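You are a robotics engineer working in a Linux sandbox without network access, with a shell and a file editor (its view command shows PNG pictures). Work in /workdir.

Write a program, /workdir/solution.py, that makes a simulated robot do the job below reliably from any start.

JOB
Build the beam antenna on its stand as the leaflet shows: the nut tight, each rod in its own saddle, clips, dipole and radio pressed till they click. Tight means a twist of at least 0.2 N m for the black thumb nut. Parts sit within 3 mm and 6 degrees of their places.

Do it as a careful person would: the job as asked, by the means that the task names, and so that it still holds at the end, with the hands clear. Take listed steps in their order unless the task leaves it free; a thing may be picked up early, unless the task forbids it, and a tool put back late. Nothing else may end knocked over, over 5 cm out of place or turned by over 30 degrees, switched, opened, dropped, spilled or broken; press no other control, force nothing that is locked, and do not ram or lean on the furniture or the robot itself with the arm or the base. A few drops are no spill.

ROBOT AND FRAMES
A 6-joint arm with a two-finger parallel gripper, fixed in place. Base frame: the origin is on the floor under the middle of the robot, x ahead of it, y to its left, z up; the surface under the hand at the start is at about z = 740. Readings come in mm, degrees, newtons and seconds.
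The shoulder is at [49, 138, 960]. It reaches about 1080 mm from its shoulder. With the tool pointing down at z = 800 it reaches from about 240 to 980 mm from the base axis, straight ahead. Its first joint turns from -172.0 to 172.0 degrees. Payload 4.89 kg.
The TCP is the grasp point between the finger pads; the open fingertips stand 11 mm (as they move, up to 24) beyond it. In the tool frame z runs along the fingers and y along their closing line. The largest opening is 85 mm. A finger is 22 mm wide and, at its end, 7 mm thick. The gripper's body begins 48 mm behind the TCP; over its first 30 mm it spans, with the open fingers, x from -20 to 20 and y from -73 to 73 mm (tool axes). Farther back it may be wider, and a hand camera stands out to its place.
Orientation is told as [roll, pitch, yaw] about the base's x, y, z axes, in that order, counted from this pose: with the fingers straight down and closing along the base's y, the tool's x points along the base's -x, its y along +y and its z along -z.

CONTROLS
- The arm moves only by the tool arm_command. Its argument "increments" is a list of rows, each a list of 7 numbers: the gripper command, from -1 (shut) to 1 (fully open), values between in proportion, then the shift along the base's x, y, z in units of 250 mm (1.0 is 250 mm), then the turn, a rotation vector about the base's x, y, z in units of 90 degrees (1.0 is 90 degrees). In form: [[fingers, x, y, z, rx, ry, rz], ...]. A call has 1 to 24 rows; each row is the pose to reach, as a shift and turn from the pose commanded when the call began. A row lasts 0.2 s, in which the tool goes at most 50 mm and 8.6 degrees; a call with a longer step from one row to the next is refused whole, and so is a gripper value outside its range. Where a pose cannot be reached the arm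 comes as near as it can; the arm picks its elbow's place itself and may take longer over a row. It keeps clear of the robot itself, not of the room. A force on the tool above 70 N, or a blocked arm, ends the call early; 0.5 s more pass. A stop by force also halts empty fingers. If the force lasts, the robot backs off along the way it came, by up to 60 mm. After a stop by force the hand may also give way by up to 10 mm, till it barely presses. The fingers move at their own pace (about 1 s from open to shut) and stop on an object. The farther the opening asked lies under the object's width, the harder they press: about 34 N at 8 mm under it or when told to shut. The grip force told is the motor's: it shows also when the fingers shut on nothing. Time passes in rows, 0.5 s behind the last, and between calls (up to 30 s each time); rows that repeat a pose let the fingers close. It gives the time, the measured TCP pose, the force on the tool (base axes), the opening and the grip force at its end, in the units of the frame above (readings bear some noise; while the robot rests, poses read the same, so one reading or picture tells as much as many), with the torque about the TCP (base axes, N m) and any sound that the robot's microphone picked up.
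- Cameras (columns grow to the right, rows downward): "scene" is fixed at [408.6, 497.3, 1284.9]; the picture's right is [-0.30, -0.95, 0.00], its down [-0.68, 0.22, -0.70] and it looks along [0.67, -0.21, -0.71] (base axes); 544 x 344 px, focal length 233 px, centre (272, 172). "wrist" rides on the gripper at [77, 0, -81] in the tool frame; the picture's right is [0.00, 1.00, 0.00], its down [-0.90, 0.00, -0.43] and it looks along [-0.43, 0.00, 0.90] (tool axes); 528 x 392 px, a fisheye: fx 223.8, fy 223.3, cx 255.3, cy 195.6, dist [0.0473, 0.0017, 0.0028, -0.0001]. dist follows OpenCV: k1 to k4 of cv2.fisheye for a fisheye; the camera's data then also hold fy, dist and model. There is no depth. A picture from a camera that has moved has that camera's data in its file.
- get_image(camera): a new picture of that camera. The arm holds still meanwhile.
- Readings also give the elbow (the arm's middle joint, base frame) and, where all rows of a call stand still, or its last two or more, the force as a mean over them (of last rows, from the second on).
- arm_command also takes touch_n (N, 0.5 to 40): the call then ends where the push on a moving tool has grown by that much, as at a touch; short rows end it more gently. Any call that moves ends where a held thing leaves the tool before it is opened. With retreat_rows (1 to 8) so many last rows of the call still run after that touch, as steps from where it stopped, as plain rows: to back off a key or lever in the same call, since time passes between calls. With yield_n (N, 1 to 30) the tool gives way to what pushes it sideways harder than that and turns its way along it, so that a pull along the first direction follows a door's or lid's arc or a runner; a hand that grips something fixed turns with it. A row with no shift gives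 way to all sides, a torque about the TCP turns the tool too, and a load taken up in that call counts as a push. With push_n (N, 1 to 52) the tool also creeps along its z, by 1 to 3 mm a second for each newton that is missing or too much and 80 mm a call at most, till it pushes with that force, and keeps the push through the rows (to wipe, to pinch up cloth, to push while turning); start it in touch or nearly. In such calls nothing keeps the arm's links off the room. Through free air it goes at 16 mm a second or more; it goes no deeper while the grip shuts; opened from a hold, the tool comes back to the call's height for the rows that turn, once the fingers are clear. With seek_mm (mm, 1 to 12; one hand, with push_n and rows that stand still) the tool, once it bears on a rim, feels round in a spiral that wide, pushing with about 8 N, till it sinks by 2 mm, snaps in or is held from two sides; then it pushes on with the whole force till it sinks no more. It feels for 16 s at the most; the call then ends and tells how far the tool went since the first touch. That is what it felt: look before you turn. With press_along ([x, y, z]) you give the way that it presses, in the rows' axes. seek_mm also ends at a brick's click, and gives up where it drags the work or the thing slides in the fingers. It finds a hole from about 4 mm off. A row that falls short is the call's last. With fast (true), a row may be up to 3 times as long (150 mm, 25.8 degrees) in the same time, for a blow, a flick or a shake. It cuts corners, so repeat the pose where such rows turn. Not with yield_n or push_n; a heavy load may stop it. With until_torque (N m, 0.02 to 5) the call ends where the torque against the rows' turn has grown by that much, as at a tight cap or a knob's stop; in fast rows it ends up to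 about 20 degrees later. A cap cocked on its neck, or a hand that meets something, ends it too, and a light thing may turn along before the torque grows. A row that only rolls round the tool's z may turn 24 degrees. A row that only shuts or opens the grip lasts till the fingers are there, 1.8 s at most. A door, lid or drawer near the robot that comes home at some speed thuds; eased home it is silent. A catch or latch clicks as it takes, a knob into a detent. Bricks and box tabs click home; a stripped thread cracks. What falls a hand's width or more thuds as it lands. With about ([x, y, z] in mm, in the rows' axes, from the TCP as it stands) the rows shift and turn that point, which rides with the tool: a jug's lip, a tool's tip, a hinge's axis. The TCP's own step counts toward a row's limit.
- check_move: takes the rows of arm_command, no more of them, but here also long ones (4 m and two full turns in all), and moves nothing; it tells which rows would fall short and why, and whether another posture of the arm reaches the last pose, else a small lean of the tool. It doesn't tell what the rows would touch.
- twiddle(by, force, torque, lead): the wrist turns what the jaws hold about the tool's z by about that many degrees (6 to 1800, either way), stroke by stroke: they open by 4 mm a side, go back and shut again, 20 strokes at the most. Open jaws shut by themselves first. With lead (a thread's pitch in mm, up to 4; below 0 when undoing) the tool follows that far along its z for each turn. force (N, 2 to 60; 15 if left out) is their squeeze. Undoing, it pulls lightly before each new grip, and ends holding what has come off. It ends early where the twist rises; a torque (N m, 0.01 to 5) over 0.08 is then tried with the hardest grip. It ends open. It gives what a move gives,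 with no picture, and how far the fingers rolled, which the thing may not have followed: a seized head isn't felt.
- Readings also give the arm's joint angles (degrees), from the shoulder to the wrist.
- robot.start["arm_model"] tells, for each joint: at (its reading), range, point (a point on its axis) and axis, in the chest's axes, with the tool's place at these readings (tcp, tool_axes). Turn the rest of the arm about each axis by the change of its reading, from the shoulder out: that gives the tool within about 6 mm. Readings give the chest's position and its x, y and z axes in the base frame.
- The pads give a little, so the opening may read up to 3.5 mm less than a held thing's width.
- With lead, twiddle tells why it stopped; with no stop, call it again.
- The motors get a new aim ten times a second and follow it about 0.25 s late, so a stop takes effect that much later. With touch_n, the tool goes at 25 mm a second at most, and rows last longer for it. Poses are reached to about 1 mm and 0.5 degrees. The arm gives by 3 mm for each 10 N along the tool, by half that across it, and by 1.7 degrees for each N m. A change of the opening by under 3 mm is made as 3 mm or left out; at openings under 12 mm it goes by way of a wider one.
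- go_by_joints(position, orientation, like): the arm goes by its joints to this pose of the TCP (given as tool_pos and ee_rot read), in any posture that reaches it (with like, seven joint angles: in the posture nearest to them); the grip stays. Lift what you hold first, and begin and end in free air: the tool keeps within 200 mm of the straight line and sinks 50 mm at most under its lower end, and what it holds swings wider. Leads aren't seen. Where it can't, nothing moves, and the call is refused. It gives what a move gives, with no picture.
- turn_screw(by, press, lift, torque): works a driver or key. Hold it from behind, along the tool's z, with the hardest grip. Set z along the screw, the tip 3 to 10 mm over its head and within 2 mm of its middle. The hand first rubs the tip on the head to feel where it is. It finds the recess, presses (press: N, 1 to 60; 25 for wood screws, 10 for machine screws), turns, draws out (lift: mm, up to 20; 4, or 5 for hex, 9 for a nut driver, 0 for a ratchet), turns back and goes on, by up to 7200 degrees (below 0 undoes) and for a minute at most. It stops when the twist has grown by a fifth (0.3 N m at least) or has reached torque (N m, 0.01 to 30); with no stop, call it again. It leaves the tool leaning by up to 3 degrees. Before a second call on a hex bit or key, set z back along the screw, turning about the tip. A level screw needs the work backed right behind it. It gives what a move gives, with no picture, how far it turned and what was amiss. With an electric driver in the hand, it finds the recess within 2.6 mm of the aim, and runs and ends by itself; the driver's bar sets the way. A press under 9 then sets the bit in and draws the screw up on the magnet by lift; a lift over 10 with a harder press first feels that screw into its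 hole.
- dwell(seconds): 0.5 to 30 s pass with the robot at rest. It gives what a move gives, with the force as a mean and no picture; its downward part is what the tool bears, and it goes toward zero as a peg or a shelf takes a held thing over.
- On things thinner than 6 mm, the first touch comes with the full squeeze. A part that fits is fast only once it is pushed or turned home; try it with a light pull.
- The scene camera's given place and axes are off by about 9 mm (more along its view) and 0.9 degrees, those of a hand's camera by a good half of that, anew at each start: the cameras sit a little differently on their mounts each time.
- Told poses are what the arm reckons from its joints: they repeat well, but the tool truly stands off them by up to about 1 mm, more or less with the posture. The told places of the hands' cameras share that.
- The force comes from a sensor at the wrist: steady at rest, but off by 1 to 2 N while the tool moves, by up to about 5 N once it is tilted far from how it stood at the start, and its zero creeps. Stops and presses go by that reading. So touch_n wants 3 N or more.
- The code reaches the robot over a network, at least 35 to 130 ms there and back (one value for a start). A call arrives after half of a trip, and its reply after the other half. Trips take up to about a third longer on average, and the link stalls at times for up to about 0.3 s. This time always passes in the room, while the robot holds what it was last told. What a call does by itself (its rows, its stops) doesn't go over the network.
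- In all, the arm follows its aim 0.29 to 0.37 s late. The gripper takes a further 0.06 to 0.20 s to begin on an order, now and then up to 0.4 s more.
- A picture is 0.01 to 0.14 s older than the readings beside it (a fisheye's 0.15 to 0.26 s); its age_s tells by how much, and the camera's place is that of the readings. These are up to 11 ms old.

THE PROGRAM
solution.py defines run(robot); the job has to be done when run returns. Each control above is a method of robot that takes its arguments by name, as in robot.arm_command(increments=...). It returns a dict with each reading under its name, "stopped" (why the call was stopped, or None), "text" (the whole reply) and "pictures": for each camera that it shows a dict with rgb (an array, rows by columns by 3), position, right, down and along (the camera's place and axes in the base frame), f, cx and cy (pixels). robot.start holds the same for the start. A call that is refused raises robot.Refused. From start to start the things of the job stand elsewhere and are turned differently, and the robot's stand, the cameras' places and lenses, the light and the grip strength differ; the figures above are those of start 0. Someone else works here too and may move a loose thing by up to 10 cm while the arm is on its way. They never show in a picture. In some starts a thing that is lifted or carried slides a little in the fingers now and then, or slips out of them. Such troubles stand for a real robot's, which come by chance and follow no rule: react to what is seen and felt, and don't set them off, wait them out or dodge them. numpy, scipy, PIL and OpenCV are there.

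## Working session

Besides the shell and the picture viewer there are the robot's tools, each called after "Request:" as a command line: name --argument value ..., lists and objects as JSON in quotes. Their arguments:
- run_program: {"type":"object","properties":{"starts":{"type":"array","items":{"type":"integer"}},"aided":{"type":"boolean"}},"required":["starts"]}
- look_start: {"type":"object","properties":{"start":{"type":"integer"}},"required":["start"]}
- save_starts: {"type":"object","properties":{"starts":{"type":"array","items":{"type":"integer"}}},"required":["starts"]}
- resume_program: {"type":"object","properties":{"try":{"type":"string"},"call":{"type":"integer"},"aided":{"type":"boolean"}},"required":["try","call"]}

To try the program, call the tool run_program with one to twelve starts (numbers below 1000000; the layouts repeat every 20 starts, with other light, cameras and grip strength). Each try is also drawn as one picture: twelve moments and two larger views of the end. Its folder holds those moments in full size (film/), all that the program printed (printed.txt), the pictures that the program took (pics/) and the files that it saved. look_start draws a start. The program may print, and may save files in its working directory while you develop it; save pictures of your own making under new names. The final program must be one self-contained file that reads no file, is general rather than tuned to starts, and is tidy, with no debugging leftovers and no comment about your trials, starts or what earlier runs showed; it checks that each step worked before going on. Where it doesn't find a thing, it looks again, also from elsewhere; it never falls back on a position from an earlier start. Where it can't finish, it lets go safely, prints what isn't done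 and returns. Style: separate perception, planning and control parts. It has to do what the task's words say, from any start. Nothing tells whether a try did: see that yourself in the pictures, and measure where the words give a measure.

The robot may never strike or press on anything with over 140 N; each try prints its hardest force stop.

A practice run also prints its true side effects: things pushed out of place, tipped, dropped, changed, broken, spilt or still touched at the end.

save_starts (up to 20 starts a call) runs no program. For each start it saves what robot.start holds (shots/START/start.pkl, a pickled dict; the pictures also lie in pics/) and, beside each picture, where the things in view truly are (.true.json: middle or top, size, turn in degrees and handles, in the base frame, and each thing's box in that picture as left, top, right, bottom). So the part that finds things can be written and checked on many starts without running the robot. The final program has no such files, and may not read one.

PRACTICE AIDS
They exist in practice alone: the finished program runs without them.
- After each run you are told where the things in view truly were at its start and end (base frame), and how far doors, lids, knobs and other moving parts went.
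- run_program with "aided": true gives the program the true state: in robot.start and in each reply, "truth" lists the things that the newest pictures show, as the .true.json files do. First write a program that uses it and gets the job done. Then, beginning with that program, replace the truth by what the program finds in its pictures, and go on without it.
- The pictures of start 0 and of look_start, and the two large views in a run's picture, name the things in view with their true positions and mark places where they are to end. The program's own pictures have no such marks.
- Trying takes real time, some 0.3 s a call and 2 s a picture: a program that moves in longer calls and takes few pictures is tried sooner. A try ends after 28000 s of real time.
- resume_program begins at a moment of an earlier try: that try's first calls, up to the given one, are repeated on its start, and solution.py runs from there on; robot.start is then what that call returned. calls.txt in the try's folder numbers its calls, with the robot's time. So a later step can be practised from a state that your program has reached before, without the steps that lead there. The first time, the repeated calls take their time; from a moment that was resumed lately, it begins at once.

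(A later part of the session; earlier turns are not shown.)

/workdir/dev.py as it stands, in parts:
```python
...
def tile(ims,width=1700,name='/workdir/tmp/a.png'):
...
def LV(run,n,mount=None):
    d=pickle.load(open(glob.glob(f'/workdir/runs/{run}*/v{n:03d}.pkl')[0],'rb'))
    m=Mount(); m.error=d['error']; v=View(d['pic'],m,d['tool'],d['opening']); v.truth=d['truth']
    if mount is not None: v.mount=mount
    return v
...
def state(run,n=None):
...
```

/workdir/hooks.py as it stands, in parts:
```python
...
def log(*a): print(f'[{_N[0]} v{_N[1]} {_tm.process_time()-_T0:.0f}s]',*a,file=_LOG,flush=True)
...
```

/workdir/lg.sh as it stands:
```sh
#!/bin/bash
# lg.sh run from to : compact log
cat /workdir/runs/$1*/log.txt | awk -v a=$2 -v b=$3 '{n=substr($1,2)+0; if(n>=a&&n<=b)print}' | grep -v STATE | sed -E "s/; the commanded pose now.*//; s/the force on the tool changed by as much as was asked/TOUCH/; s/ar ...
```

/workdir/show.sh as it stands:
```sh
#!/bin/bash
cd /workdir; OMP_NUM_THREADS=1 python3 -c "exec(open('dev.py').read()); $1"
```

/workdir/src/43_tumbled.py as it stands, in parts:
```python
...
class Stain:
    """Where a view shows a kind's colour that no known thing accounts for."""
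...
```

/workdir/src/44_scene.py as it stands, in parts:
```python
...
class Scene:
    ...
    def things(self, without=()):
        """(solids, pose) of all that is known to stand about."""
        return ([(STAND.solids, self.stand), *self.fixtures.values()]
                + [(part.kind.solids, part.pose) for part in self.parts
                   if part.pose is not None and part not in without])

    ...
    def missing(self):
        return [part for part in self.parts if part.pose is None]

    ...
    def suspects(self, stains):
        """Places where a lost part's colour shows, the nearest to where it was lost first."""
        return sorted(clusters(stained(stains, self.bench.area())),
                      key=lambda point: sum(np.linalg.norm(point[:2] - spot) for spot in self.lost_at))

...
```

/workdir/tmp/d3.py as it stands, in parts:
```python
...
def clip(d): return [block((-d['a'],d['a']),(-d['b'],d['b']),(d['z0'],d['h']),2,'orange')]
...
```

Request:
run_program --starts '[100,103,105,106,107,111]' --aided true

```text
start 100: the program ran to its end; ended at 479 s after 200 calls; force stops 0; side effects: none; picture: runs/017_start100/film.png
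truly, at the start (base frame, mm): antenna boom middle [811.0, 306.0, 755.0], turned -81.0 degrees; red antenna rod middle [634.0, 73.0, 759.0], turned -52.0 degrees; yellow antenna rod middle [568.0, 158.0, 759.0], turned -52.0 degrees; green antenna rod middle [656.0, 44.0, 759.0], turned -52.0 degrees; blue antenna rod middle [590.0, 130.0, 759.0], turned -52.0 degrees; purple antenna rod middle [612.0, 101.0, 759.0], turned -52.0 degrees; black thumb nut middle [591.0, 401.0, 747.0], turned -23.0 degrees; orange rod clip middle [636.0, 565.0, 747.0], turned -112.0 degrees; orange rod clip middle [568.0, 477.0, 747.0], turned -70.0 degrees; orange rod clip middle [549.0, 534.0, 747.0], turned -68.0 degrees; orange rod clip middle [510.0, 464.0, 747.0], turned -72.0 degrees; orange rod clip middle [512.0, 277.0, 747.0], turned -92.0 degrees; white dipole block middle [676.0, 293.0, 750.0], turned 73.0 degrees; teal link radio middle [923.0, 115.0, 773.0], turned -123.0 degrees; rod rest middle [612.0, 101.0, 750.0], turned -52.0 degrees
truly, at the end (base frame, mm): antenna boom middle [670.0, 390.0, 810.0], turned -90.0 degrees; red antenna rod middle [634.0, 73.0, 759.0], turned -52.0 degrees; yellow antenna rod middle [568.0, 158.0, 759.0], turned -52.0 degrees; green antenna rod middle [656.0, 44.0, 759.0], turned -52.0 degrees; blue antenna rod middle [590.0, 130.0, 759.0], turned -52.0 degrees; purple antenna rod middle [612.0, 101.0, 759.0], turned -52.0 degrees; black thumb nut middle [670.0, 390.0, 822.0], turned -108.0 degrees; orange rod clip middle [530.0, 394.0, 747.0], turned -156.0 degrees; orange rod clip middle [568.0, 477.0, 747.0], turned -70.0 degrees; orange rod clip middle [549.0, 534.0, 747.0], turned -68.0 degrees; orange rod clip middle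 [510.0, 464.0, 747.0], turned -72.0 degrees; orange rod clip middle [512.0, 277.0, 747.0], turned -92.0 degrees; white dipole block middle [771.0, 121.0, 750.0], turned 28.0 degrees; teal link radio middle [923.0, 115.0, 773.0], turned -123.0 degrees; plug stand middle [923.0, 115.0, 748.0], turned -123.0 degrees; leaflet middle [1007.0, 379.0, 873.0], turned -85.0 degrees
gave up nut
dropped 2 undone ['nut', 'red rod', 'yellow rod', 'green rod', 'blue rod', 'purple rod', 'clip', 'clip', 'clip', 'clip', 'clip', 'dipole', 'radio']

start 103: the program ran to its end; ended at 676 s after 263 calls; force stops 0; side effects: none; picture: runs/017_start103/film.png
truly, at the start (base frame, mm): antenna boom middle [727.0, 304.0, 755.0], turned -91.0 degrees; red antenna rod middle [609.0, -26.0, 759.0], turned -91.0 degrees; yellow antenna rod middle [611.0, 82.0, 759.0], turned -91.0 degrees; green antenna rod middle [609.0, -62.0, 759.0], turned -91.0 degrees; blue antenna rod middle [610.0, 46.0, 759.0], turned -91.0 degrees; purple antenna rod middle [610.0, 10.0, 759.0], turned -91.0 degrees; black thumb nut middle [662.0, -179.0, 747.0], turned -111.0 degrees; orange rod clip middle [536.0, 384.0, 747.0], turned -118.0 degrees; orange rod clip middle [475.0, 374.0, 747.0], turned -96.0 degrees; orange rod clip middle [565.0, 450.0, 747.0], turned -94.0 degrees; orange rod clip middle [521.0, 279.0, 747.0], turned -105.0 degrees; orange rod clip middle [538.0, 209.0, 747.0], turned -93.0 degrees; white dipole block middle [737.0, 16.0, 750.0], turned 174.0 degrees; teal link radio middle [835.0, -16.0, 773.0], turned -97.0 degrees; rod rest middle [610.0, 9.0, 750.0], turned -91.0 degrees
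truly, at the end (base frame, mm): antenna boom middle [620.0, 290.0, 810.0], turned -90.0 degrees; red antenna rod middle [609.0, -26.0, 759.0], turned -91.0 degrees; yellow antenna rod middle [611.0, 82.0, 759.0], turned -91.0 degrees; green antenna rod middle [609.0, -62.0, 759.0], turned -91.0 degrees; blue antenna rod middle [610.0, 46.0, 759.0], turned -91.0 degrees; purple antenna rod middle [610.0, 10.0, 759.0], turned -91.0 degrees; black thumb nut middle [797.0, 301.0, 753.0], turned -162.0 degrees; orange rod clip middle [496.0, 453.0, 747.0], turned -117.0 degrees; orange rod clip middle [475.0, 374.0, 747.0], turned -96.0 degrees; orange rod clip middle [799.0, 454.0, 747.0], turned -139.0 degrees; orange rod clip middle [480.0, 230.0, 747.0], turned -151.0 degrees; orange rod clip middle [496.0, 166.0, 747.0], turned 177.0 degrees; white dipole block middle [737.0, 16.0, 750.0], turned 174.0 degrees; teal link radio middle [835.0, -16.0, 773.0], turned -97.0 degrees; leaflet middle [969.0, 252.0, 873.0], turned -100.0 degrees; plug stand middle [835.0, -16.0, 748.0], turned -97.0 degrees
gave up nut
Setback: out of reach.
dropped 2 undone ['nut', 'red rod', 'yellow rod', 'green rod', 'blue rod', 'purple rod', 'clip', 'clip', 'clip', 'clip', 'clip', 'dipole', 'radio']

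start 105: the program ran to its end; ended at 1060 s after 373 calls; force stops 0; side effects: none; picture: runs/017_start105/film.png
truly, at the start (base frame, mm): antenna boom middle [837.0, 397.0, 755.0], turned -90.0 degrees; red antenna rod middle [608.0, 58.0, 759.0], turned -116.0 degrees; yellow antenna rod middle [654.0, 156.0, 759.0], turned -116.0 degrees; green antenna rod middle [592.0, 26.0, 759.0], turned -116.0 degrees; blue antenna rod middle [639.0, 123.0, 759.0], turned -116.0 degrees; purple antenna rod middle [623.0, 91.0, 759.0], turned -116.0 degrees; black thumb nut middle [591.0, 388.0, 747.0], turned 119.0 degrees; orange rod clip middle [599.0, 529.0, 747.0], turned -79.0 degrees; orange rod clip middle [537.0, 516.0, 747.0], turned -67.0 degrees; orange rod clip middle [551.0, 459.0, 747.0], turned -114.0 degrees; orange rod clip middle [595.0, 329.0, 747.0], turned -102.0 degrees; orange rod clip middle [583.0, 265.0, 747.0], turned -123.0 degrees; white dipole block middle [719.0, 321.0, 750.0], turned -25.0 degrees; teal link radio middle [858.0, 59.0, 773.0], turned -108.0 degrees; rod rest middle [623.0, 90.0, 750.0], turned -116.0 degrees
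truly, at the end (base frame, mm): antenna boom middle [670.0, 390.0, 810.0], turned -90.0 degrees; red antenna rod middle [608.0, 58.0, 759.0], turned -116.0 degrees; yellow antenna rod middle [654.0, 156.0, 759.0], turned -116.0 degrees; green antenna rod middle [592.0, 26.0, 759.0], turned -116.0 degrees; blue antenna rod middle [639.0, 123.0, 759.0], turned -116.0 degrees; purple antenna rod middle [623.0, 91.0, 759.0], turned -116.0 degrees; black thumb nut middle [670.0, 390.0, 822.0], turned 36.0 degrees; orange rod clip middle [513.0, 410.0, 747.0], turned -123.0 degrees; orange rod clip middle [537.0, 516.0, 747.0], turned -67.0 degrees; orange rod clip middle [551.0, 459.0, 747.0], turned -114.0 degrees; orange rod clip middle [530.0, 330.0, 747.0], turned -146.0 degrees; orange rod clip middle [546.0, 218.0, 747.0], turned -168.0 degrees; white dipole block middle [850.0, 170.0, 750.0], turned -70.0 degrees; teal link radio middle [858.0, 59.0, 773.0], turned -108.0 degrees; plug stand middle [858.0, 59.0, 748.0], turned -108.0 degrees; leaflet middle [1041.0, 352.0, 873.0], turned -77.0 degrees
gave up nut
dropped 2 undone ['nut', 'red rod', 'yellow rod', 'green rod', 'blue rod', 'purple rod', 'clip', 'clip', 'clip', 'clip', 'clip', 'dipole', 'radio']

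start 106: the program ran to its end; ended at 1515 s after 725 calls; force stops 0; side effects: none; picture: runs/017_start106/film.png
truly, at the start (base frame, mm): antenna boom middle [804.0, 422.0, 755.0], turned -98.0 degrees; red antenna rod middle [669.0, 39.0, 759.0], turned -90.0 degrees; yellow antenna rod middle [668.0, 147.0, 759.0], turned -90.0 degrees; green antenna rod middle [669.0, 3.0, 759.0], turned -90.0 degrees; blue antenna rod middle [668.0, 111.0, 759.0], turned -90.0 degrees; purple antenna rod middle [668.0, 75.0, 759.0], turned -90.0 degrees; black thumb nut middle [884.0, -38.0, 747.0], turned -37.0 degrees; orange rod clip middle [654.0, 423.0, 747.0], turned -92.0 degrees; orange rod clip middle [675.0, 494.0, 747.0], turned -72.0 degrees; orange rod clip middle [641.0, 549.0, 747.0], turned -75.0 degrees; orange rod clip middle [651.0, 308.0, 747.0], turned -113.0 degrees; orange rod clip middle [672.0, 196.0, 747.0], turned -110.0 degrees; white dipole block middle [821.0, 76.0, 750.0], turned -8.0 degrees; teal link radio middle [893.0, 126.0, 773.0], turned -93.0 degrees; rod rest middle [668.0, 74.0, 750.0], turned -90.0 degrees
truly, at the end (base frame, mm): antenna boom middle [720.0, 390.0, 809.0], turned -90.0 degrees; red antenna rod middle [721.0, 540.0, 814.0], turned -91.0 degrees; yellow antenna rod middle [719.0, 430.0, 814.0], turned -90.0 degrees; green antenna rod middle [719.0, 347.0, 814.0], turned -90.0 degrees; blue antenna rod middle [720.0, 294.0, 814.0], turned -90.0 degrees; purple antenna rod middle [720.0, 240.0, 814.0], turned -90.0 degrees; black thumb nut middle [720.0, 390.0, 816.0], turned -103.0 degrees; orange rod clip middle [651.0, 370.0, 747.0], turned -91.0 degrees; orange rod clip middle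 [603.0, 378.0, 747.0], turned -11.0 degrees; orange rod clip middle [720.0, 348.0, 825.0], turned -91.0 degrees; orange rod clip middle [610.0, 271.0, 747.0], turned -156.0 degrees; orange rod clip middle [720.0, 540.0, 826.0], turned -91.0 degrees; white dipole block middle [720.0, 485.0, 822.0], turned -91.0 degrees; teal link radio middle [720.0, 485.0, 849.0], turned -84.0 degrees; rod rest middle [668.0, 75.0, 750.0], turned -90.0 degrees; plug stand middle [893.0, 126.0, 748.0], turned -93.0 degrees
gave up red rod
gave up clip
gave up clip
gave up clip
gave up clip
dropped 14 undone []

start 107: the program ran to its end; ended at 1701 s after 733 calls; force stops 0; side effects: none; picture: runs/017_start107/film.png
truly, at the start (base frame, mm): antenna boom middle [867.0, 369.0, 755.0], turned -90.0 degrees; red antenna rod middle [697.0, -16.0, 759.0], turned -108.0 degrees; yellow antenna rod middle [730.0, 87.0, 759.0], turned -108.0 degrees; green antenna rod middle [687.0, -50.0, 759.0], turned -108.0 degrees; blue antenna rod middle [719.0, 52.0, 759.0], turned -108.0 degrees; purple antenna rod middle [708.0, 18.0, 759.0], turned -108.0 degrees; black thumb nut middle [747.0, 154.0, 747.0], turned -15.0 degrees; orange rod clip middle [579.0, 367.0, 747.0], turned -105.0 degrees; orange rod clip middle [594.0, 477.0, 747.0], turned -53.0 degrees; orange rod clip middle [600.0, 426.0, 747.0], turned -93.0 degrees; orange rod clip middle [542.0, 438.0, 747.0], turned -65.0 degrees; orange rod clip middle [592.0, 317.0, 747.0], turned -71.0 degrees; white dipole block middle [667.0, 232.0, 750.0], turned 111.0 degrees; teal link radio middle [831.0, 1.0, 773.0], turned -56.0 degrees; teal cell middle [805.0, -348.0, 755.0], turned -90.0 degrees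; teal cell middle [805.0, -393.0, 755.0], turned -90.0 degrees
truly, at the end (base frame, mm): antenna boom middle [670.0, 340.0, 809.0], turned -90.0 degrees; red antenna rod middle [670.0, 491.0, 814.0], turned -90.0 degrees; yellow antenna rod middle [670.0, 380.0, 814.0], turned -90.0 degrees; green antenna rod middle [670.0, 298.0, 814.0], turned -90.0 degrees; blue antenna rod middle [670.0, 245.0, 814.0], turned -90.0 degrees; purple antenna rod middle [670.0, 190.0, 814.0], turned -91.0 degrees; black thumb nut middle [670.0, 340.0, 816.0], turned -119.0 degrees; orange rod clip middle [609.0, 436.0, 746.0], turned 162.0 degrees; orange rod clip middle [808.0, 525.0, 747.0], turned -86.0 degrees; orange rod clip middle [670.0, 298.0, 825.0], turned -91.0 degrees; orange rod clip middle [670.0, 244.0, 825.0], turned -91.0 degrees; orange rod clip middle [670.0, 380.0, 826.0], turned 89.0 degrees; white dipole block middle [670.0, 435.0, 822.0], turned -90.0 degrees; teal link radio middle [670.0, 435.0, 849.0], turned -18.0 degrees; rod rest middle [709.0, 19.0, 750.0], turned -108.0 degrees; plug stand middle [831.0, 0.0, 748.0], turned -56.0 degrees
gave up clip
gave up clip
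gave up clip
dropped 13 undone []

start 111: the program ran to its end; ended at 448 s after 206 calls; force stops 0; side effects: none; picture: runs/017_start111/film.png
truly, at the start (base frame, mm): antenna boom middle [769.0, 245.0, 755.0], turned -84.0 degrees; red antenna rod middle [604.0, -11.0, 759.0], turned -57.0 degrees; yellow antenna rod middle [546.0, 80.0, 759.0], turned -57.0 degrees; green antenna rod middle [624.0, -41.0, 759.0], turned -57.0 degrees; blue antenna rod middle [565.0, 49.0, 759.0], turned -57.0 degrees; purple antenna rod middle [585.0, 19.0, 759.0], turned -57.0 degrees; black thumb nut middle [696.0, 221.0, 747.0], turned -67.0 degrees; orange rod clip middle [645.0, 470.0, 747.0], turned -56.0 degrees; orange rod clip middle [600.0, 497.0, 747.0], turned -106.0 degrees; orange rod clip middle [608.0, 413.0, 747.0], turned -108.0 degrees; orange rod clip middle [611.0, 246.0, 747.0], turned -103.0 degrees; orange rod clip middle [582.0, 298.0, 747.0], turned -55.0 degrees; white dipole block middle [874.0, -8.0, 750.0], turned -91.0 degrees; teal link radio middle [863.0, 79.0, 773.0], turned -106.0 degrees; rod rest middle [585.0, 19.0, 750.0], turned -57.0 degrees
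truly, at the end (base frame, mm): antenna boom middle [670.0, 340.0, 810.0], turned -91.0 degrees; red antenna rod middle [604.0, -11.0, 759.0], turned -57.0 degrees; yellow antenna rod middle [546.0, 80.0, 759.0], turned -57.0 degrees; green antenna rod middle [624.0, -41.0, 759.0], turned -57.0 degrees; blue antenna rod middle [565.0, 49.0, 759.0], turned -57.0 degrees; purple antenna rod middle [585.0, 19.0, 759.0], turned -57.0 degrees; black thumb nut middle [562.0, 202.0, 747.0], turned -68.0 degrees; orange rod clip middle [546.0, 521.0, 747.0], turned 34.0 degrees; orange rod clip middle [530.0, 456.0, 747.0], turned -152.0 degrees; orange rod clip middle [546.0, 408.0, 747.0], turned -153.0 degrees; orange rod clip middle [530.0, 248.0, 747.0], turned -147.0 degrees; orange rod clip middle [530.0, 328.0, 747.0], turned 35.0 degrees; white dipole block middle [874.0, -8.0, 750.0], turned -91.0 degrees; teal link radio middle [863.0, 79.0, 773.0], turned -106.0 degrees; leaflet middle [1032.0, 256.0, 873.0], turned -98.0 degrees; plug stand middle [863.0, 79.0, 748.0], turned -106.0 degrees
gave up nut
dropped 2 undone ['nut', 'red rod', 'yellow rod', 'green rod', 'blue rod', 'purple rod', 'clip', 'clip', 'clip', 'clip', 'clip', 'dipole', 'radio']
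```

```bash
cd /workdir; cat > ev.sh <<'F'
#!/bin/bash
# ev.sh run [width] : events only
cat /workdir/runs/$1*/log.txt | grep -E "DROPPED|IDENT|SETBACK|GAVE|CRASH|PARK|RAKE|Error" | sed -E "s/; the commanded pose now.*//; s/ [0-9]+s\]/]/; s/array//g; s/ +/ /g; s/\[ /[/g; s/\.0\b//g; s/([0-9]\.[0-9])[0-9]+([], ])/\1\2/g; s/,//g" | cut -c1-${2:-200}
F
chmod +x ev.sh; for s in 100 103 105 111; do echo == $s; ./ev.sh 017_start$s | grep -v "PARK clip\|PARK dip"; done
```

```text
== 100
[58 v17] DROPPED boom [669.6 389.8 841.3 90.1 0.5]
[61 v17] SETBACK the boom slipped out
[80 v24] IDENT boom True mounted [21 22 23 24] [669.8 426. 784.8] (([669.4 389.3 817.5]) ([-0. 0. 1.])) 0.89/1285 TRUTH [([670 390 810] -90 0)]
[91 v26] DROPPED nut [669.6 390.3 844.1 -52. 0.1]
[94 v26] SETBACK the nut slipped out
[112 v33] IDENT nut False [30 31 32 33] [670.7 395.0 819.2] None 0.00/0 TRUTH [([670 390 822] -108 0)]
[123 v37] IDENT nut False [34 35 36 37] [657.1 372.5 769.0] None 0.00/0 TRUTH [([670 390 822] -108 0)]
[141 v45] SETBACK the nut isn't to be seen
[158 v52] IDENT nut False [49 50 51 52] [656.9 402.0 765.6] None 0.00/0 TRUTH [([670 390 822] -108 0)]
[169 v56] IDENT nut False [53 54 55 56] [659.7 370.8 815.5] None 0.00/0 TRUTH [([670 390 822] -108 0)]
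[185 v62] IDENT nut False [59 60 61 62] [652.7 362.5 774.2] None 0.00/0 TRUTH [([670 390 822] -108 0)]
[199 v68] SETBACK the nut isn't to be seen
[199 v68] GAVE UP nut
== 103
[75 v19] DROPPED boom [675.1 296.6 857.6 89.4 0.2]
[78 v19] SETBACK the held thing left the tool
[96 v26] IDENT boom False [23 24 25 26] [653.8 250.6 751.2] None 0.00/0 TRUTH [([727 304 755] -91 0)]
[107 v30] IDENT boom False [27 28 29 30] [618.8 288.9 847.5 ] None 0.00/0 TRUTH [([727 304 755] -91 0)]
[123 v36] IDENT boom True [33 34 35 36] [668.1 285.3 823.9] (([727.9 303.5 762.3]) ([-0. -0. 1.])) 0.94/1049 TRUTH [([727 304 755] -91 0)]
[146 v41] DROPPED nut [621. 289.4 850.3 -51.9 0.2]
[149 v41] SETBACK the held thing left the tool
[167 v48] IDENT nut False [45 46 47 48] [626.1 288.8 828.4] None 0.00/0 TRUTH [([620 290 822] -130 0)]
[178 v52] IDENT nut False [49 50 51 52] [604.1 325.4 770.7] None 0.00/0 TRUTH [([620 290 822] -130 0)]
[198 v60] IDENT nut False [57 58 59 60] [613.9 257.4 773.0] (([620.7 289.8  823.1]) ([0.0 -0.1 0.9])) 0.64/316 TRUTH [([620 290 822] -130 0)]
[208 v64] SETBACK the nut isn't to be seen
[225 v71] IDENT nut False [68 69 70 71] [611.6 303.3 814.0] None 0.00/0 TRUTH [([620 290 822] -130 0)]
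[236 v75] IDENT nut True [72 73 74 75] [609.8 249.6 765.5] (([620.7 289.5 826.4]) ([0. 0. -1.])) 0.83/327 TRUTH [([620 290 822] -130 0)]
[236 v75] PARK nut [620.7 289.5 833.5 17.3 179.9]
[246 v77] SETBACK the nut didn't come up
[254 v78] PARK nut [800.8 293.4 754. 107.3 90. ]
[262 v80] SETBACK out of reach
[262 v80] GAVE UP nut
[263 v80] SETBACK out of reach
== 105
[75 v19] DROPPED boom [669.3 388.5 857.9 90. 0.2]
[78 v19] SETBACK the held thing left the tool
[96 v26] IDENT boom False [23 24 25 26] [683.9 390.6 843.1] None 0.00/0 TRUTH [([757 391 750] -90 90)]
[107 v30] IDENT boom False [27 28 29 30] [691.7 355.6 760.2] None 0.00/0 TRUTH [([757 391 750] -90 90)]
[123 v36] IDENT boom False [33 34 35 36] [641.9 353.7 758.7] None 0.00/0 TRUTH [([757 391 750] -90 90)]
[137 v42] SETBACK the boom isn't to be seen
[154 v49] IDENT boom False [46 47 48 49] [685.6 389.9 845.7] None 0.00/0 TRUTH [([757 391 750] -90 90)]
[165 v53] IDENT boom False [50 51 52 53] [644.1 422.0 772.1] None 0.00/0 TRUTH [([757 391 750] -90 90)]
[180 v58] IDENT boom False [55 56 57 58] [641.3 354.6 762.5] None 0.00/0 TRUTH [([757 391 750] -90 90)]
[196 v64] IDENT boom False [61 62 63 64] [670.5 395.0 795.3] None 0.00/0 TRUTH [([757 391 750] -90 90)]
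[210 v69] IDENT boom True [66 67 68 69] [704.1 382.1 760.6] (([750.3  389.9 751.2 ]) ([-1.  -0.0 -0. ])) 0.84/1124 TRUTH [([757 391 750] -90 90)]
[210 v69] PARK boom [772.3 390.0 751.2 -89.6 90. ]
[252 v77] DROPPED nut [669.7 389.4 848.9 -52. 0.2]
[255 v77] SETBACK the held thing left the tool
[273 v84] IDENT nut False [81 82 83 84] [665.5 392.0 805.8] None 0.00/0 TRUTH [([670 390 822] 36 0)]
[284 v88] IDENT nut False [85 86 87 88] [651.3 415.9 755.1 ] None 0.00/0 TRUTH [([670 390 822] 36 0)]
[298 v93] IDENT nut False [90 91 92 93] [653.0 370.5 772.9] None 0.00/0 TRUTH [([670 390 822] 36 0)]
[314 v100] SETBACK the nut isn't to be seen
[331 v107] IDENT nut False [104 105 106 107] [669.1 384.3 819.0] None 0.00/0 TRUTH [([670 390 822] 36 0)]
[342 v111] IDENT nut False [108 109 110 111] [652.3 409.6 770.3] None 0.00/0 TRUTH [([670 390 822] 36 0)]
[358 v117] IDENT nut False [114 115 116 117] [653.7 369.6 771.8] None 0.00/0 TRUTH [([670 390 822] 36 0)]
[372 v123] SETBACK the nut isn't to be seen
[372 v123] GAVE UP nut
== 111
[20 v10] PARK nut [695.7 221.3 740.1 0. 0. ]
[25 v11] SETBACK the nut isn't where it was seen
[29 v13] PARK nut [645.1 239.8 740.0 0. 0. ]
[110 v27] DROPPED boom [670.5 340.4 849.3 89.8 0.3]
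[113 v27] SETBACK the held thing left the tool
[131 v34] IDENT boom True mounted [31 32 33 34] [692.7 353.7 746. ] (([670.3 340.0 817.0]) ([-0. -0. 1.])) 0.85/1210 TRUTH [([670 340 810] -91 0)]
[139 v35] DROPPED nut [562. 201.3 871.1 -0.2 0.3]
[142 v35] SETBACK the held thing left the tool
[150 v38] IDENT nut False [] [558.4 201.9 761.2] None 0.00/0 TRUTH [([562 202 747] -68 0)]
[151 v38] IDENT nut False [] [612.0 305.2 838.7] None 0.00/0 TRUTH [([562 202 747] -68 0)]
[161 v42] IDENT nut False [40 41 42] [637. 311.5 783.2] None 0.00/0 TRUTH [([562 202 747] -68 0)]
[165 v43] IDENT nut False [] [551.8 76.7 834.9] None 0.00/0 TRUTH [([562 202 747] -68 0)]
[174 v47] IDENT nut False [] [604.8 85.7 756. ] None 0.00/0 TRUTH [([562 202 747] -68 0)]
[179 v49] SETBACK the nut isn't to be seen
[186 v52] IDENT nut False [] [558.4 201.8 762.2] None 0.00/0 TRUTH [([562 202 747] -68 0)]
[187 v52] IDENT nut False [] [609.2 306.4 842.0] None 0.00/0 TRUTH [([562 202 747] -68 0)]
[192 v54] IDENT nut False [] [554.8 84.1 831.8] None 0.00/0 TRUTH [([562 202 747] -68 0)]
[205 v60] SETBACK the nut isn't to be seen
[205 v60] GAVE UP nut
```

```bash
cd /workdir && for s in 106 107; do echo == $s; ./ev.sh 017_start$s 170 | awk '/DROPPED/{f=1} f'; done
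```

```text
== 106
[77 v20] DROPPED boom [720.9 390.6 848.8 89.8 0.2]
[80 v20] SETBACK the held thing left the tool
[98 v27] IDENT boom True mounted [24 25 26 27] [731.8 367.5 746.7] (([719.9 390.4  817.0]) ([0. -0. 1.])) 0.87/1352 TRUTH [([720 390 810] -90 0)]
[109 v29] DROPPED nut [721.2 390.2 843.4 -52.3 0.1]
[112 v29] SETBACK the nut slipped out
[130 v36] IDENT nut False [33 34 35 36] [726.4 384.3 817.1] None 0.00/0 TRUTH [([720 390 822] -76 0)]
[141 v40] IDENT nut False [37 38 39 40] [706.0 407.6 768.3] None 0.00/0 TRUTH [([720 390 822] -76 0)]
[159 v48] SETBACK the nut isn't to be seen
[176 v55] IDENT nut False [52 53 54 55] [724.3 384.4 821.1] None 0.00/0 TRUTH [([720 390 822] -76 0)]
[187 v59] IDENT nut True mounted [56 57 58 59] [709.1 403.4 766.3] (([720.1 390.3 822.5]) ([0. -0. 1.])) 0.90/318 TRUTH [([720 390 822] -76 0)]
[261 v61] DROPPED red rod [696.4 540.6 860. -0.2 0.1]
[264 v61] SETBACK the held thing left the tool
[273 v64] SETBACK out of reach
[281 v67] SETBACK out of reach
[281 v67] GAVE UP red rod
[292 v69] DROPPED yellow rod [744.9 429.8 842.5 0.1 0.3]
[295 v69] SETBACK the yellow rod slipped out
[313 v76] IDENT yellow rod True mounted [73 74 75 76] [779.7 430.6 813.5] (([719.4 429.9 815.8]) ([-0. -0. 1.])) 0.95/565 TRUTH [([719 430 814] -90 90)]
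[323 v78] DROPPED green rod [743.8 348.4 849.5 -0. 0.1]
[326 v78] SETBACK the held thing left the tool
[344 v85] IDENT green rod True mounted [82 83 84 85] [777.5 347.3 811.8] (([719.1 347.6 815.7]) ([-0. 0. 1.])) 0.93/563 TRUTH [([719 347 814] -90 90)]
[355 v87] DROPPED blue rod [696.3 294.5 845.6 -0.3 0.3]
[358 v87] SETBACK the blue rod slipped out
[376 v94] IDENT blue rod True mounted [91 92 93 94] [711.0 294.7 818.1] (([719.9 294.4 815.7]) ([-0. 0. 1.])) 0.92/624 TRUTH [([720 294 814] -90 90)]
[384 v95] DROPPED purple rod [701.8 109.2 859.8 0.2 0.1]
[387 v95] SETBACK the held thing left the tool
[401 v101] IDENT purple rod True [99 100 101] [679.7 76.2 762.8] (([669.6 75.5 760.8]) ([-0. -0. 1.])) 0.92/444 TRUTH [([670 75 759] -89 90)]
[425 v106] DROPPED clip [720.7 541.3 851.2 90.3 0.2]
[428 v106] SETBACK the clip slipped out
[437 v109] SETBACK out of reach
[445 v112] SETBACK out of reach
[445 v112] GAVE UP clip
[452 v113] DROPPED clip [613. 266.5 866.1 23.1 0.1]
[455 v113] SETBACK the held thing left the tool
[463 v116] IDENT clip False [] [606.7 272.2 758.8] None 0.00/0 TRUTH [([610 271 747] -156 0)]
[465 v116] SETBACK out of reach
[472 v119] IDENT clip False [] [607.0 272.1 758.9] None 0.00/0 TRUTH [([610 271 747] -156 0)]
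[474 v119] SETBACK out of reach
[474 v119] GAVE UP clip
[484 v121] DROPPED clip [720. 348.8 856.4 89.7 0. ]
[487 v121] SETBACK the held thing left the tool
[505 v128] IDENT clip True mounted [125 126 127 128] [718.1 349.4 831.9] (([719.9 348.3 826.1]) ([0. -0. 1.])) 0.95/138 TRUTH [([720 348 826] -91 0)]
[521 v130] DROPPED clip [700.5 316.2 876.4 -0.3 0.2]
[524 v130] SETBACK the held thing left the tool
[532 v133] IDENT clip False [] [649.3 370.1 758.9] None 0.00/0 TRUTH [([651 370 747] -91 0)]
[533 v133] IDENT clip False [] [609.1 273.2 758.3] None 0.00/0 TRUTH [([610 271 747] -156 0)]
[550 v141] SETBACK the clip isn't to be seen
[557 v144] IDENT clip False [] [648.9 369.7 758.9] None 0.00/0 TRUTH [([651 370 747] -91 0)]
[558 v144] IDENT clip False [] [609.4 273.2 758.6] None 0.00/0 TRUTH [([610 271 747] -156 0)]
[575 v152] SETBACK the clip isn't to be seen
[575 v152] GAVE UP clip
[583 v153] DROPPED clip [643. 396.9 863.9 12. 0.1]
[586 v153] SETBACK the held thing left the tool
[594 v156] IDENT clip False [] [626.1 375.0 758.3] None 0.00/0 TRUTH [([603 378 747] -11 0)]
[595 v156] IDENT clip False [] [607.7 275.7 758.2] None 0.00/0 TRUTH [([610 271 747] -156 0)]
[612 v164] SETBACK the clip isn't to be seen
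[619 v167] IDENT clip False [] [625.6 375.0 759.1] None 0.00/0 TRUTH [([603 378 747] -11 0)]
[620 v167] IDENT clip False [] [607.9 275.7 758.6] None 0.00/0 TRUTH [([610 271 747] -156 0)]
[637 v175] SETBACK the clip isn't to be seen
[637 v175] GAVE UP clip
[645 v176] DROPPED dipole [720.5 485.6 858.5 0.2 0.1]
[648 v176] SETBACK the held thing left the tool
[656 v179] IDENT dipole False [] [680.7 486.2 825.4] None 0.00/0 TRUTH [([720 485 823] -91 0)]
[667 v183] IDENT dipole True mounted [180 181 182 183] [770.3 485.1 823.6] (([720.4 485.4 825.6]) ([-0. -0. 1.])) 0.82/968 TRUTH [([720 485 823] -91 0)]
[683 v185] DROPPED radio [879.3 155.8 906.2 2.5 0.2]
[686 v185] SETBACK the held thing left the tool
[704 v192] IDENT radio True [189 190 191 192] [894.4 126.4 787.0] (([893.4 126.2 777.7]) ([0.  -0.0 1. ])) 0.81/399 TRUTH [([893 126 773] -103 0)]
== 107
[87 v21] DROPPED boom [702.4 344.7 858.4 89.6 0.4]
[90 v21] SETBACK the held thing left the tool
[108 v28] IDENT boom False [25 26 27 28] [673.0 364.9 759.7] None 0.00/0 TRUTH [([775 362 755] -88 0)]
[119 v32] IDENT boom False [29 30 31 32] [705.9 298.0 747. ] None 0.00/0 TRUTH [([775 362 755] -88 0)]
[133 v37] IDENT boom False [34 35 36 37] [661.3 319.0 765.3] None 0.00/0 TRUTH [([775 362 755] -88 0)]
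[147 v42] IDENT boom True [39 40 41 42] [731.4 339.1 823.8] (([775.5 361.6 761.9]) ([-0. 0. 1.])) 0.94/1081 TRUTH [([775 362 755] -88 0)]
[168 v46] SETBACK touch
[186 v53] IDENT nut True [50 51 52 53] [721.6 209.9 763.2] (([724.8 208.4 747.7]) ([0. -0. 1.])) 1.00/186 TRUTH [([725 208 747] -45 0)]
[274 v58] DROPPED red rod [646.2 490.5 859.4 -0. 0.3]
[277 v58] SETBACK the held thing left the tool
[290 v63] IDENT red rod True mounted [62 63] [654.9 490.4 818. ] (([669.8 490.8  815.9 ]) ([-0. 0. 1.])) 0.92/383 TRUTH [([670 491 814] -90 90)]
[298 v64] DROPPED yellow rod [692.2 380.7 859.8 -0.2 0.2]
[301 v64] SETBACK the held thing left the tool
[319 v71] IDENT yellow rod True mounted [68 69 70 71] [657.7 380.2 816.5] (([669.4 380.3 815.8]) ([-0. 0. 1.])) 0.94/673 TRUTH [([670 380 814] -90 90)]
[329 v73] DROPPED green rod [647.1 298.5 850.6 0.1 0.1]
[332 v73] SETBACK the held thing left the tool
[350 v80] IDENT green rod True mounted [77 78 79 80] [658.1 298.2 818.1] (([670.4 298.5 815.6]) ([-0. -0. 1.])) 0.95/630 TRUTH [([670 298 814] -90 90)]
[361 v82] DROPPED blue rod [693.6 244.7 846.3 0.1 0.1]
[364 v82] SETBACK the blue rod slipped out
[382 v89] IDENT blue rod True mounted [86 87 88 89] [725.4 244.5 812.1] (([669.6  244.7 815.7]) ([-0. -0. 1.])) 0.95/496 TRUTH [([670 245 814] -90 90)]
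[392 v91] DROPPED purple rod [693.2 190.3 851.2 -0.2 0. ]
[395 v91] SETBACK the held thing left the tool
[413 v98] IDENT purple rod True mounted [95 96 97 98] [664.6 190.1 816.6] (([669.6  190.6  816.0]) ([-0. 0. 1.])) 0.95/546 TRUTH [([670 190 814] -91 90)]
[421 v99] DROPPED clip [654.6 473.3 866.4 83.1 0.4]
[424 v99] SETBACK the held thing left the tool
[432 v102] IDENT clip False [] [607.2 436.1 758.3] None 0.00/0 TRUTH [([609 436 746] 162 180)]
[434 v102] SETBACK out of reach
[441 v105] IDENT clip False [] [607. 436.3 758.9] None 0.00/0 TRUTH [([609 436 746] 162 180)]
[443 v105] SETBACK out of reach
[443 v105] GAVE UP clip
[452 v107] DROPPED clip [670.1 380.7 857. 90.1 0.1]
[455 v107] SETBACK the held thing left the tool
[473 v114] IDENT clip True [111 112 113 114] [666.8 380.3 832.4] (([608.5 436.2 746.9]) ([-0. 0. -1.])) 0.87/167 TRUTH [([670 380 826] 89 0)]
[473 v114] PARK clip [608.5 436.2 753.6 161.5 180. ]
[473 v114] PARK clip [608.5 436.2 753.6 161.5 180. ]
[473 v114] SETBACK the clip can't be brought to its seat
[481 v117] IDENT clip False [] [605.9 435.2 759.3] None 0.00/0 TRUTH [([609 436 746] 162 180)]
[492 v121] IDENT clip True [118 119 120 121] [665.7 384.6 828.2] (([608.5 436.2 746.9 ]) ([-0. 0. -1.])) 0.85/172 TRUTH [([670 380 826] 89 0)]
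[492 v121] PARK clip [608.5 436.2 753.6 161.7 180. ]
[492 v121] PARK clip [608.5 436.2 753.6 161.7 180. ]
[492 v121] SETBACK the clip can't be brought to its seat
[492 v121] GAVE UP clip
[500 v122] DROPPED clip [670.3 298.9 866.3 89.9 0. ]
[503 v122] SETBACK the held thing left the tool
[521 v129] IDENT clip True mounted [126 127 128 129] [667.9 303.5 832.0] (([669.9 298.8 825.2]) ([0. -0. 1.])) 0.93/125 TRUTH [([670 299 826] -91 0)]
[539 v132] DROPPED clip [670.4 243.7 855.9 -0. 0. ]
[542 v132] SETBACK the held thing left the tool
[560 v139] IDENT clip True mounted [136 137 138 139] [667.8 244.6 832.6] (([670.1 244.5 825.3]) ([0. -0. 1.])) 0.96/122 TRUTH [([670 244 826] -91 0)]
[574 v141] SETBACK the clip isn't where it was seen
[575 v141] SETBACK out of reach
[576 v141] SETBACK out of reach
[576 v141] GAVE UP clip
[584 v142] DROPPED dipole [614.5 172. 881.7 48.3 0.1]
[587 v142] SETBACK the held thing left the tool
[595 v145] IDENT dipole False [] [582.2 104.4 759.3] None 0.00/0 TRUTH [([589 85 750] -164 0)]
[606 v149] IDENT dipole False [146 147 148 149] [677.3 113.6 823.7] None 0.00/0 TRUTH [([589 85 750] -164 0)]
[626 v157] IDENT dipole False [154 155 156 157] [690.1 61.5 798.8] None 0.00/0 TRUTH [([589 85 750] -164 0)]
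[635 v160] IDENT dipole False [] [604.7 28.8 753.7] None 0.00/0 TRUTH [([589 85 750] -164 0)]
[648 v165] IDENT dipole False [162 163 164 165] [729.2 88.0 753.9] None 0.00/0 TRUTH [([589 85 750] -164 0)]
[648 v165] SETBACK the dipole isn't to be seen
[656 v168] IDENT dipole False [] [576.8 123.9 758.9] None 0.00/0 TRUTH [([589 85 750] -164 0)]
[667 v172] IDENT dipole True [169 170 171 172] [658.7 51.0 821.8] (([588.7 84.9 752.1]) ([0. 0. 1.])) 0.89/720 TRUTH [([589 85 750] -164 0)]
[691 v176] DROPPED radio [819.5 34.1 905.9 2.1 0.1]
[694 v176] SETBACK the held thing left the tool
[712 v183] IDENT radio True [180 181 182 183] [832.7 -0.3 785.8 ] (([831.4 0.5 777.8]) ([0. -0. 1.])) 0.90/395 TRUTH [([831 0 773] -61 0)]
```

```bash
cd /workdir && ./lg.sh 017_start106 269 273 400; ./lg.sh 017_start106 463 465 400; ./lg.sh 017_start107 565 576 400;  ./lg.sh 017_start103 236 263 300
```

```text
[270 v63] 8 [721.6 529.1 1050.1 -0.2 0.14] F [-0.1 0.9 0.2] T [-0.13 -0.01 0. ] w 1.5 t 625.9
[272 v64] 1 [721.6 529.2 1050.2 -0.1 0.22] F [-0.1 0.9 0.2] T [-0.14 -0.01 0. ] w 85.2 t 628.6
[273 v64] 11 [736.9 528.1 1049. -7.3 0.28] F [-0.4 0.4 0.4] T [-0.07 -0.05 -0.01] w 85.2 t 630.0 out of reach, approached as far as the arm can: row 3 (row 3: joint 3 at its end (1 is at the shoulder); short by 6.0 mm and 2.0 degrees)
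[273 v64] SETBACK out of reach
[273 v64] HUNT red rod [array([696.8, 540.5])]
[463 v116] 1 [652.7 266.4 1050.4 0.1 0.2] F [-0.6 0.6 -0.4] T [-0.08 -0.08 0. ] w 85.2 t 982.1
[463 v116] IDENT clip False [] [606.78 272.26 758.83] None 0.00/0 TRUTH [([610.0, 271.0, 747.0], -156.0, 0)]
[464 v116] 1 [652.7 266.5 1050.4 0.1 0.2] F [-0.9 0.3 -0.4] T [-0.04 -0.12 0. ] w 85.2 t 983.1
[465 v116] 15 [752.8 505.6 1049.3 -13.8 0.4] F [-0.1 -0.3 0.2] T [0.04 -0.03 -0.01] w 85.2 t 985.9 out of reach, approached as far as the arm can: row 9 (row 9: joint 3 at its end (1 is at the shoulder); short by 20.0 mm and 1.0 degrees)
[465 v116] SETBACK out of reach
[465 v116] HUNT clip [array([612.7, 266.3])]
[565 v139] 8 {push_n: 25} [670.1 244.3 854.5 0. 0.22] F [-5.2 -0.3 24.6] T [-0.16 0.28 0.02] w 0.0 t 1336.2 heard: snap
[566 v139] 5 {push_n: 1.5} [670.1 244.3 854.7 0. 0.14] F [0.8 0.7 1.3] T [-0.1 0.11 0.01] w 0.0 t 1337.9
[567 v139] 5 [669.9 244.2 885.4 0. 0.36] F [0.8 0.1 -0.4] T [-0.04 0.11 0.01] w 0.0 t 1339.7
[568 v139] 1 [669.9 244.2 885.4 0. 0.36] F [1.1 0.2 -0.4] T [-0.05 0.16 0.01] w 42.4 t 1341.2
[569 v140] seated clip True [-0.06 -0.18 -0.02 -0. 0. -0.59] 1.00/47
[569 v140] MOUNT clip [785.98 520.09 740. -53.62 0. ]
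[569 v140] way (0, 0, 8) 90 open 44.0 back 50.0 [785.98 520.09 767.42 36.38 0. ] > [669.88 190.36 845.37 -0.08 0. ]
[570 v140] 1 [669.9 244.2 885.4 0. 0.36] F [0.9 0.1 -0.4] T [-0.04 0.13 0.01] w 45.2 t 1343.2
[571 v140] 14 [785.8 520.1 817.2 36. 0.22] F [0.7 0.2 0.4] T [-0.02 0.1 0.02] w 45.2 t 1346.7
[572 v141] refit False [785.98 520.09 740. 126.38 0. ] was [785.98 520.09 740. 126.38 0. ] 0.06/53
[573 v141] 1 [785.8 520.1 817.4 36. 0.22] F [0.7 0.6 0.6] T [-0.09 0.11 0.03] w 45.2 t 1347.8
[574 v141] 3 [785.9 520.1 817.3 36.5 0.22] F [0.3 0.1 0.4] T [-0.01 0.04 0.02] w 45.2 t 1349.1
[574 v141] SETBACK the clip isnt where it was seen
[574 v141] SURVEY
[575 v141] 15 [784. 518.7 962.6 36.5 0.36] F [0.7 -0.1 0.2] T [0. 0.11 0. ] w 45.2 t 1350.8 out of reach, approached as far as the arm can: row 4 (row 4: joint 3 at its end (1 is at the shoulder); short by 11.0 mm and 0.0 degrees)
[575 v141] SETBACK out of reach
[575 v141] SURVEY
[576 v141] 11 [783. 518.1 973.1 36.5 0.73] F [1.4 0.5 0.1] T [-0.06 0.2 0. ] w 45.2 t 1351.7 out of reach, approached as far as the arm can: row 1 (row 1: joint 3 at its end (1 is at the shoulder); short by 33.0 mm and 0.0 degrees)
[576 v141] SETBACK out of reach
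[576 v141] GAVE UP clip
[576 v141] MOUNT dipole [593.98 72.09 740. -23.63 0. ]
[576 v141] way (0, 0, 11) 90 open 50.0 back 50.0 [593.98 72.09 767.76 66.37 0. ] > [670.21 435.36 839.7 -0.08 0. ]
[236 v75] IDENT nut True [72, 73, 74, 75] [609.82 249.69 765.58] (array([620.79, 289.57, 826.49]), array([0., 0., -1.])) 0.83/327 TRUTH [([620.0, 290.0, 822.0], -130.0, 0)]
[236 v75] MOUNT nut [620.78 289.57 833.59 17.39 179.96]
[236 v75] PARK nut [620.78 289.57 833.59 17.39 179.96]
[236 v75] way (0, 0, 9) 0 open 44.0 back 50.0 [612.42 280.48 845.92 47.39 45.03] > [804.57 281.62 766.34 -72.61 45. ]
[237 v75] 1 [646.7 225.6 863.7 146.4 0.2] F [0.2 0.3 0.3] T [-0.05 0.03 -0.05] w 85.2 t 615.8
[238 v75] 18 [644.7 331.1 906.3 60.4 0.32] F [-0.1 -0.8 -0.2] T [0.12 -0.05 -0.06] w 85.2 t 620.2
[240 v76] 17 [662.5 265.5 906.5 -30. 0.1] F [0.1 0.5 -0.2] T [-0.09 0.03 -0.05] w 85.2 t 624.6
[242 v77] 1 [662.5 265.5 906.5 -29.9 0.1] F [0.1 0.6 -0.2] T [-0.1 0.03 -0.04] w 44.5 t 626.4
[243 v77] 17 [588.4 254.4 880.9 47.4 45.3] F [-0.2 1. 1.2] T [-0.14 0.03 -0.16] w 44.5 t 630.7
[243 v77] refit True [620.83 289.62 833.76 37.84 179.96] was [620.78 289.57 833.59 47.39 179.96] 0.84/120
[244 v77] 14 {touch_n: 5.0} [611. 282.5 846. 38.04 45.2 ] F [-0.4 0.8 0.9] T [-0.1 -0.02 -0.18] w 44.5 t 634.4
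[245 v77] 1 [610.9 282.2 846. 37.94 45.2 ] F [-0.9 0.1 0.9] T [-0.09 -0.02 -0.17] w 27.2 t 636.5
[246 v77] 4 {touch_n: 12} [610. 281.6 846.1 38.01 45.1 ] F [0. 1.2 1.2] T [-0.17 0.06 -0.19] w 26.5 t 637.8 stopped in row 3: TOUCH
[246 v77] SETBACK the nut didnt come up
[247 v77] 1 [610. 281.6 846.1 38.01 45.1 ] F [-2.1 -0.2 1.4] T [-0.15 0.1 -0.15] w 26.5 t 638.8
[248 v77] 20 [777.1 281.6 910.5 -56.65 32.4 ] F [-0.3 1.2 -0.9] T [-0.11 -0.01 -0.05] w 26.0 t 643.7
[249 v77] 9 [805.1 282.2 787. -72.23 45.1 ] F [-0.3 1.7 -0.5] T [-0.13 -0.02 -0.03] w 26.0 t 646.3
[250 v78] held [0.61 0.05 2.47 -0.11 -2.31 -0.05] 0.57/61
[251 v78] 4 [805.9 279.8 780.4 -72.8 42.8] F [-0.1 2.3 -0.9] T [-0.16 0. 0.01] w 26.0 t 648.2
[252 v78] 8 {touch_n: 3} [805.3 280. 769.1 -72.8 42.9] F [0.3 2.2 0.4] T [-0.17 0.01 0. ] w 26.0 t 650.5 stopped in row 8: TOUCH
[253 v78] 1 [805.3 280. 769.2 -72.8 42.8] F [0.2 2.1 -0.3] T [-0.19 0.01 0. ] w 35.2 t 651.9
[254 v78] 6 [815.5 247.5 805.3 -72.8 42.8] F [-0.6 1.6 -1.2] T [-0.06 -0.02 -0.08] w 35.2 t 653.9
[254 v78] MOUNT nut [800.88 293.4 754. 107.39 90. ]
[254 v78] PARK nut [800.88 293.4 754. 107.39 90. ]
[254 v78] way (0, 0, 9) 0 open 44.0 back 50.0 [791.68 322.78 763.24 107.39 60. ] > [792.06 290.64 770.78 17.39 30. ]
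[255 v78] 1 [815.3 247.4 805.8 -72.4 42.8] F [-0.8 1.6 -0.9] T [-0.09 -0.05 -0.1 ] w 85.2 t 657.9
[256 v78] 20 [784.3 266.7 910.6 38.23 6.31] F [0.5 -0.5 -0.4] T [0.05 0.06 -0.06] w 85.2 t 662.8
[257 v78] 8 [779.6 269.6 834.2 57.5 0.2] F [0.2 0. 0.8] T [0.01 0. -0.02] w 84.8 t 665.2
[259 v79] 17 [768.5 319.9 834.1 -32.3 0.22] F [0.7 -0.3 0.5] T [0.07 0.08 -0.05] w 84.8 t 669.7
[261 v80] 1 [768.5 319.9 834.2 -32.3 0.22] F [0.7 -0.7 0.5] T [0.13 0.08 -0.04] w 44.5 t 671.4
[262 v80] 20 [771.7 338. 909.7 27.02 25. ] F [0.3 -0.4 -0.8] T [-0.02 0.08 -0.09] w 44.5 t 675.2 out of reach, approached as far as the arm can: row 13 (row 13: joint 3 at its end (1 is at the shoulder); short by 3.0 mm and 5.0 degrees)
[262 v80] SETBACK out of reach
[262 v80] GAVE UP nut
[263 v80] 6 [769.7 336.6 920.8 26.94 24.8 ] F [0.4 -0.1 -0.9] T [-0.05 0.11 -0.1 ] w 44.5 t 676.4 out of reach, approached as far as the arm can: row 1 (row 1: joint 3 at its end (1 is at the shoulder); short by 24.0 mm and 0.0 degrees)
[263 v80] SETBACK out of reach
```

```bash
cd /workdir && ./show.sh "
st=pickle.load(open('shots/0/start.pkl','rb')); m=st['arm_model']
print(m['range'],m['at']); print(np.array(m['point'])+st['chest position']); print(np.array(m['axis']))
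r=Reach(st); print(r.length,r.link,r.side,r.hand)
for p in ((736.9,528.1,1049,-7.3),(752.8,505.6,1049.3,-13.8),(784,518.7,962.6,36.5),(783,518.1,973.1,36.5),(721.6,529,1050,0)): print(r.posture(hand_at(*p)))
print(r.posture(hand_at(771.7,338,909.7,27)@turn(y=25)),r.posture(hand_at(771.7,338,909.7,27)@turn(y=-25)))
"; grep -h "out of reach" runs/01[0-6]*/log.txt | cut -c1-250 | head
```

```text
[[-170.0, 170.0], [-95.0, 112.0], [0.0, 0.0], [2.0, 164.0], [-66.0, 273.0], [-170.0, 170.0], [-175.0, 175.0]] [4.7, 4.91, 0.0, 92.04, 96.96, 90.03, 4.65]
[[  60.     0.   960.1]
 [  48.7  137.5  960.1]
 [  48.7  137.5  960.1]
 [  95.7   10.  1383.5]
 [ 483.5   41.9 1336.1]
 [ 473.1  168.4 1336.1]
 [ 572.8  176.6 1236.1]]
[[ 0.    0.    1.  ]
 [-0.08  1.    0.  ]
 [ 0.    0.    0.  ]
 [-0.08  1.    0.  ]
 [ 0.08 -1.    0.  ]
 [-1.   -0.08 -0.  ]
 [ 0.   -0.   -1.  ]]
816.9468564685424 100.01664058767916 133.94996 242.01585490770356
(28.98439813219729, 36.28439813219729, np.float64(1.001208848036459))
(27.136532306492626, 40.93653230649262, np.float64(1.0003803696026534))
(26.96915740144876, -9.530842598551233, np.float64(1.0011550349288212))
(26.963863963161998, -9.536136036838, np.float64(1.003704412106461))
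(29.54663652285686, 29.54663652285686, np.float64(0.9887505823780866))
(16.93235066907992, -9.141112815981113, np.float64(0.9997431326280773)) (13.899995288835893, -11.909405597960369, np.float64(0.7285750462427184))
[343 v55 43s]     arm_com 5  [769.9  534.7  893.1   30.41   4.1 ] F [ 0.  -0.4 -0.9] T [ 0.05  0.04 -0.01] w 19.6 t 653.6 out of reach, approached as far as the arm can: row 2 (row 2: joint 3 at its end (1 is at the shoulder); short by 4.0 mm and 4.0
[247 v37 44s]     arm_com 20  [ 910.5  -133.2   909.6   -90.37   44.6 ] F [1.  1.3 0.5] T [-0.16  0.11  0.11] w 27.6 t 552.0 out of reach, approached as far as the arm can: row 5 (row 5: joint 3 at its end (1 is at the shoulder); short by 3.0 mm and 
[247 v37 44s] SETBACK out of reach
<run_path>.Setback: out of reach
```

```bash
cd /workdir && cat > tmp/st.py <<'F'
exec(open('/workdir/dev.py').read())
def stv(run,call,ns,scale=1.0):
    sc=state(run,call); part=sc.missing()[0]; ims=[]; ss=[]
    for n in ns:
        v=LV(run,n); s=Stain(v,part.kind,sc.things()); ss.append(s)
        im=(255*np.clip(v.rgb/255,0,1)**.7).astype(np.uint8)[:,:,::-1].copy(); im[s.away==0]=(255,0,255); im[s.depths==0]//=2; im[s.depths==0]+=np.array([0,60,0],np.uint8)
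        ims.append(cv2.resize(im,None,fx=scale,fy=scale))
    print(run,part.kind.name,[p.round() for p in sc.suspects(ss)][:5])
    return ims
if __name__=='__main__':
    tile(stv('017_start105',80,(20,21,22))+stv('017_start111',143,(36,37,38)),1600)
F
OMP_NUM_THREADS=1 python3 tmp/st.py
```

```text
017_start105 boom [array([684., 391., 843.]), array([692., 356., 760.]), array([634., 428., 753.]), array([733., 425., 761.]), array([747., 294., 764.])]
017_start111 nut [array([558., 202., 761.]), array([632., 302., 808.]), array([543.,  70., 823.]), array([583.,  70., 774.]), array([644., 333., 769.])]
```

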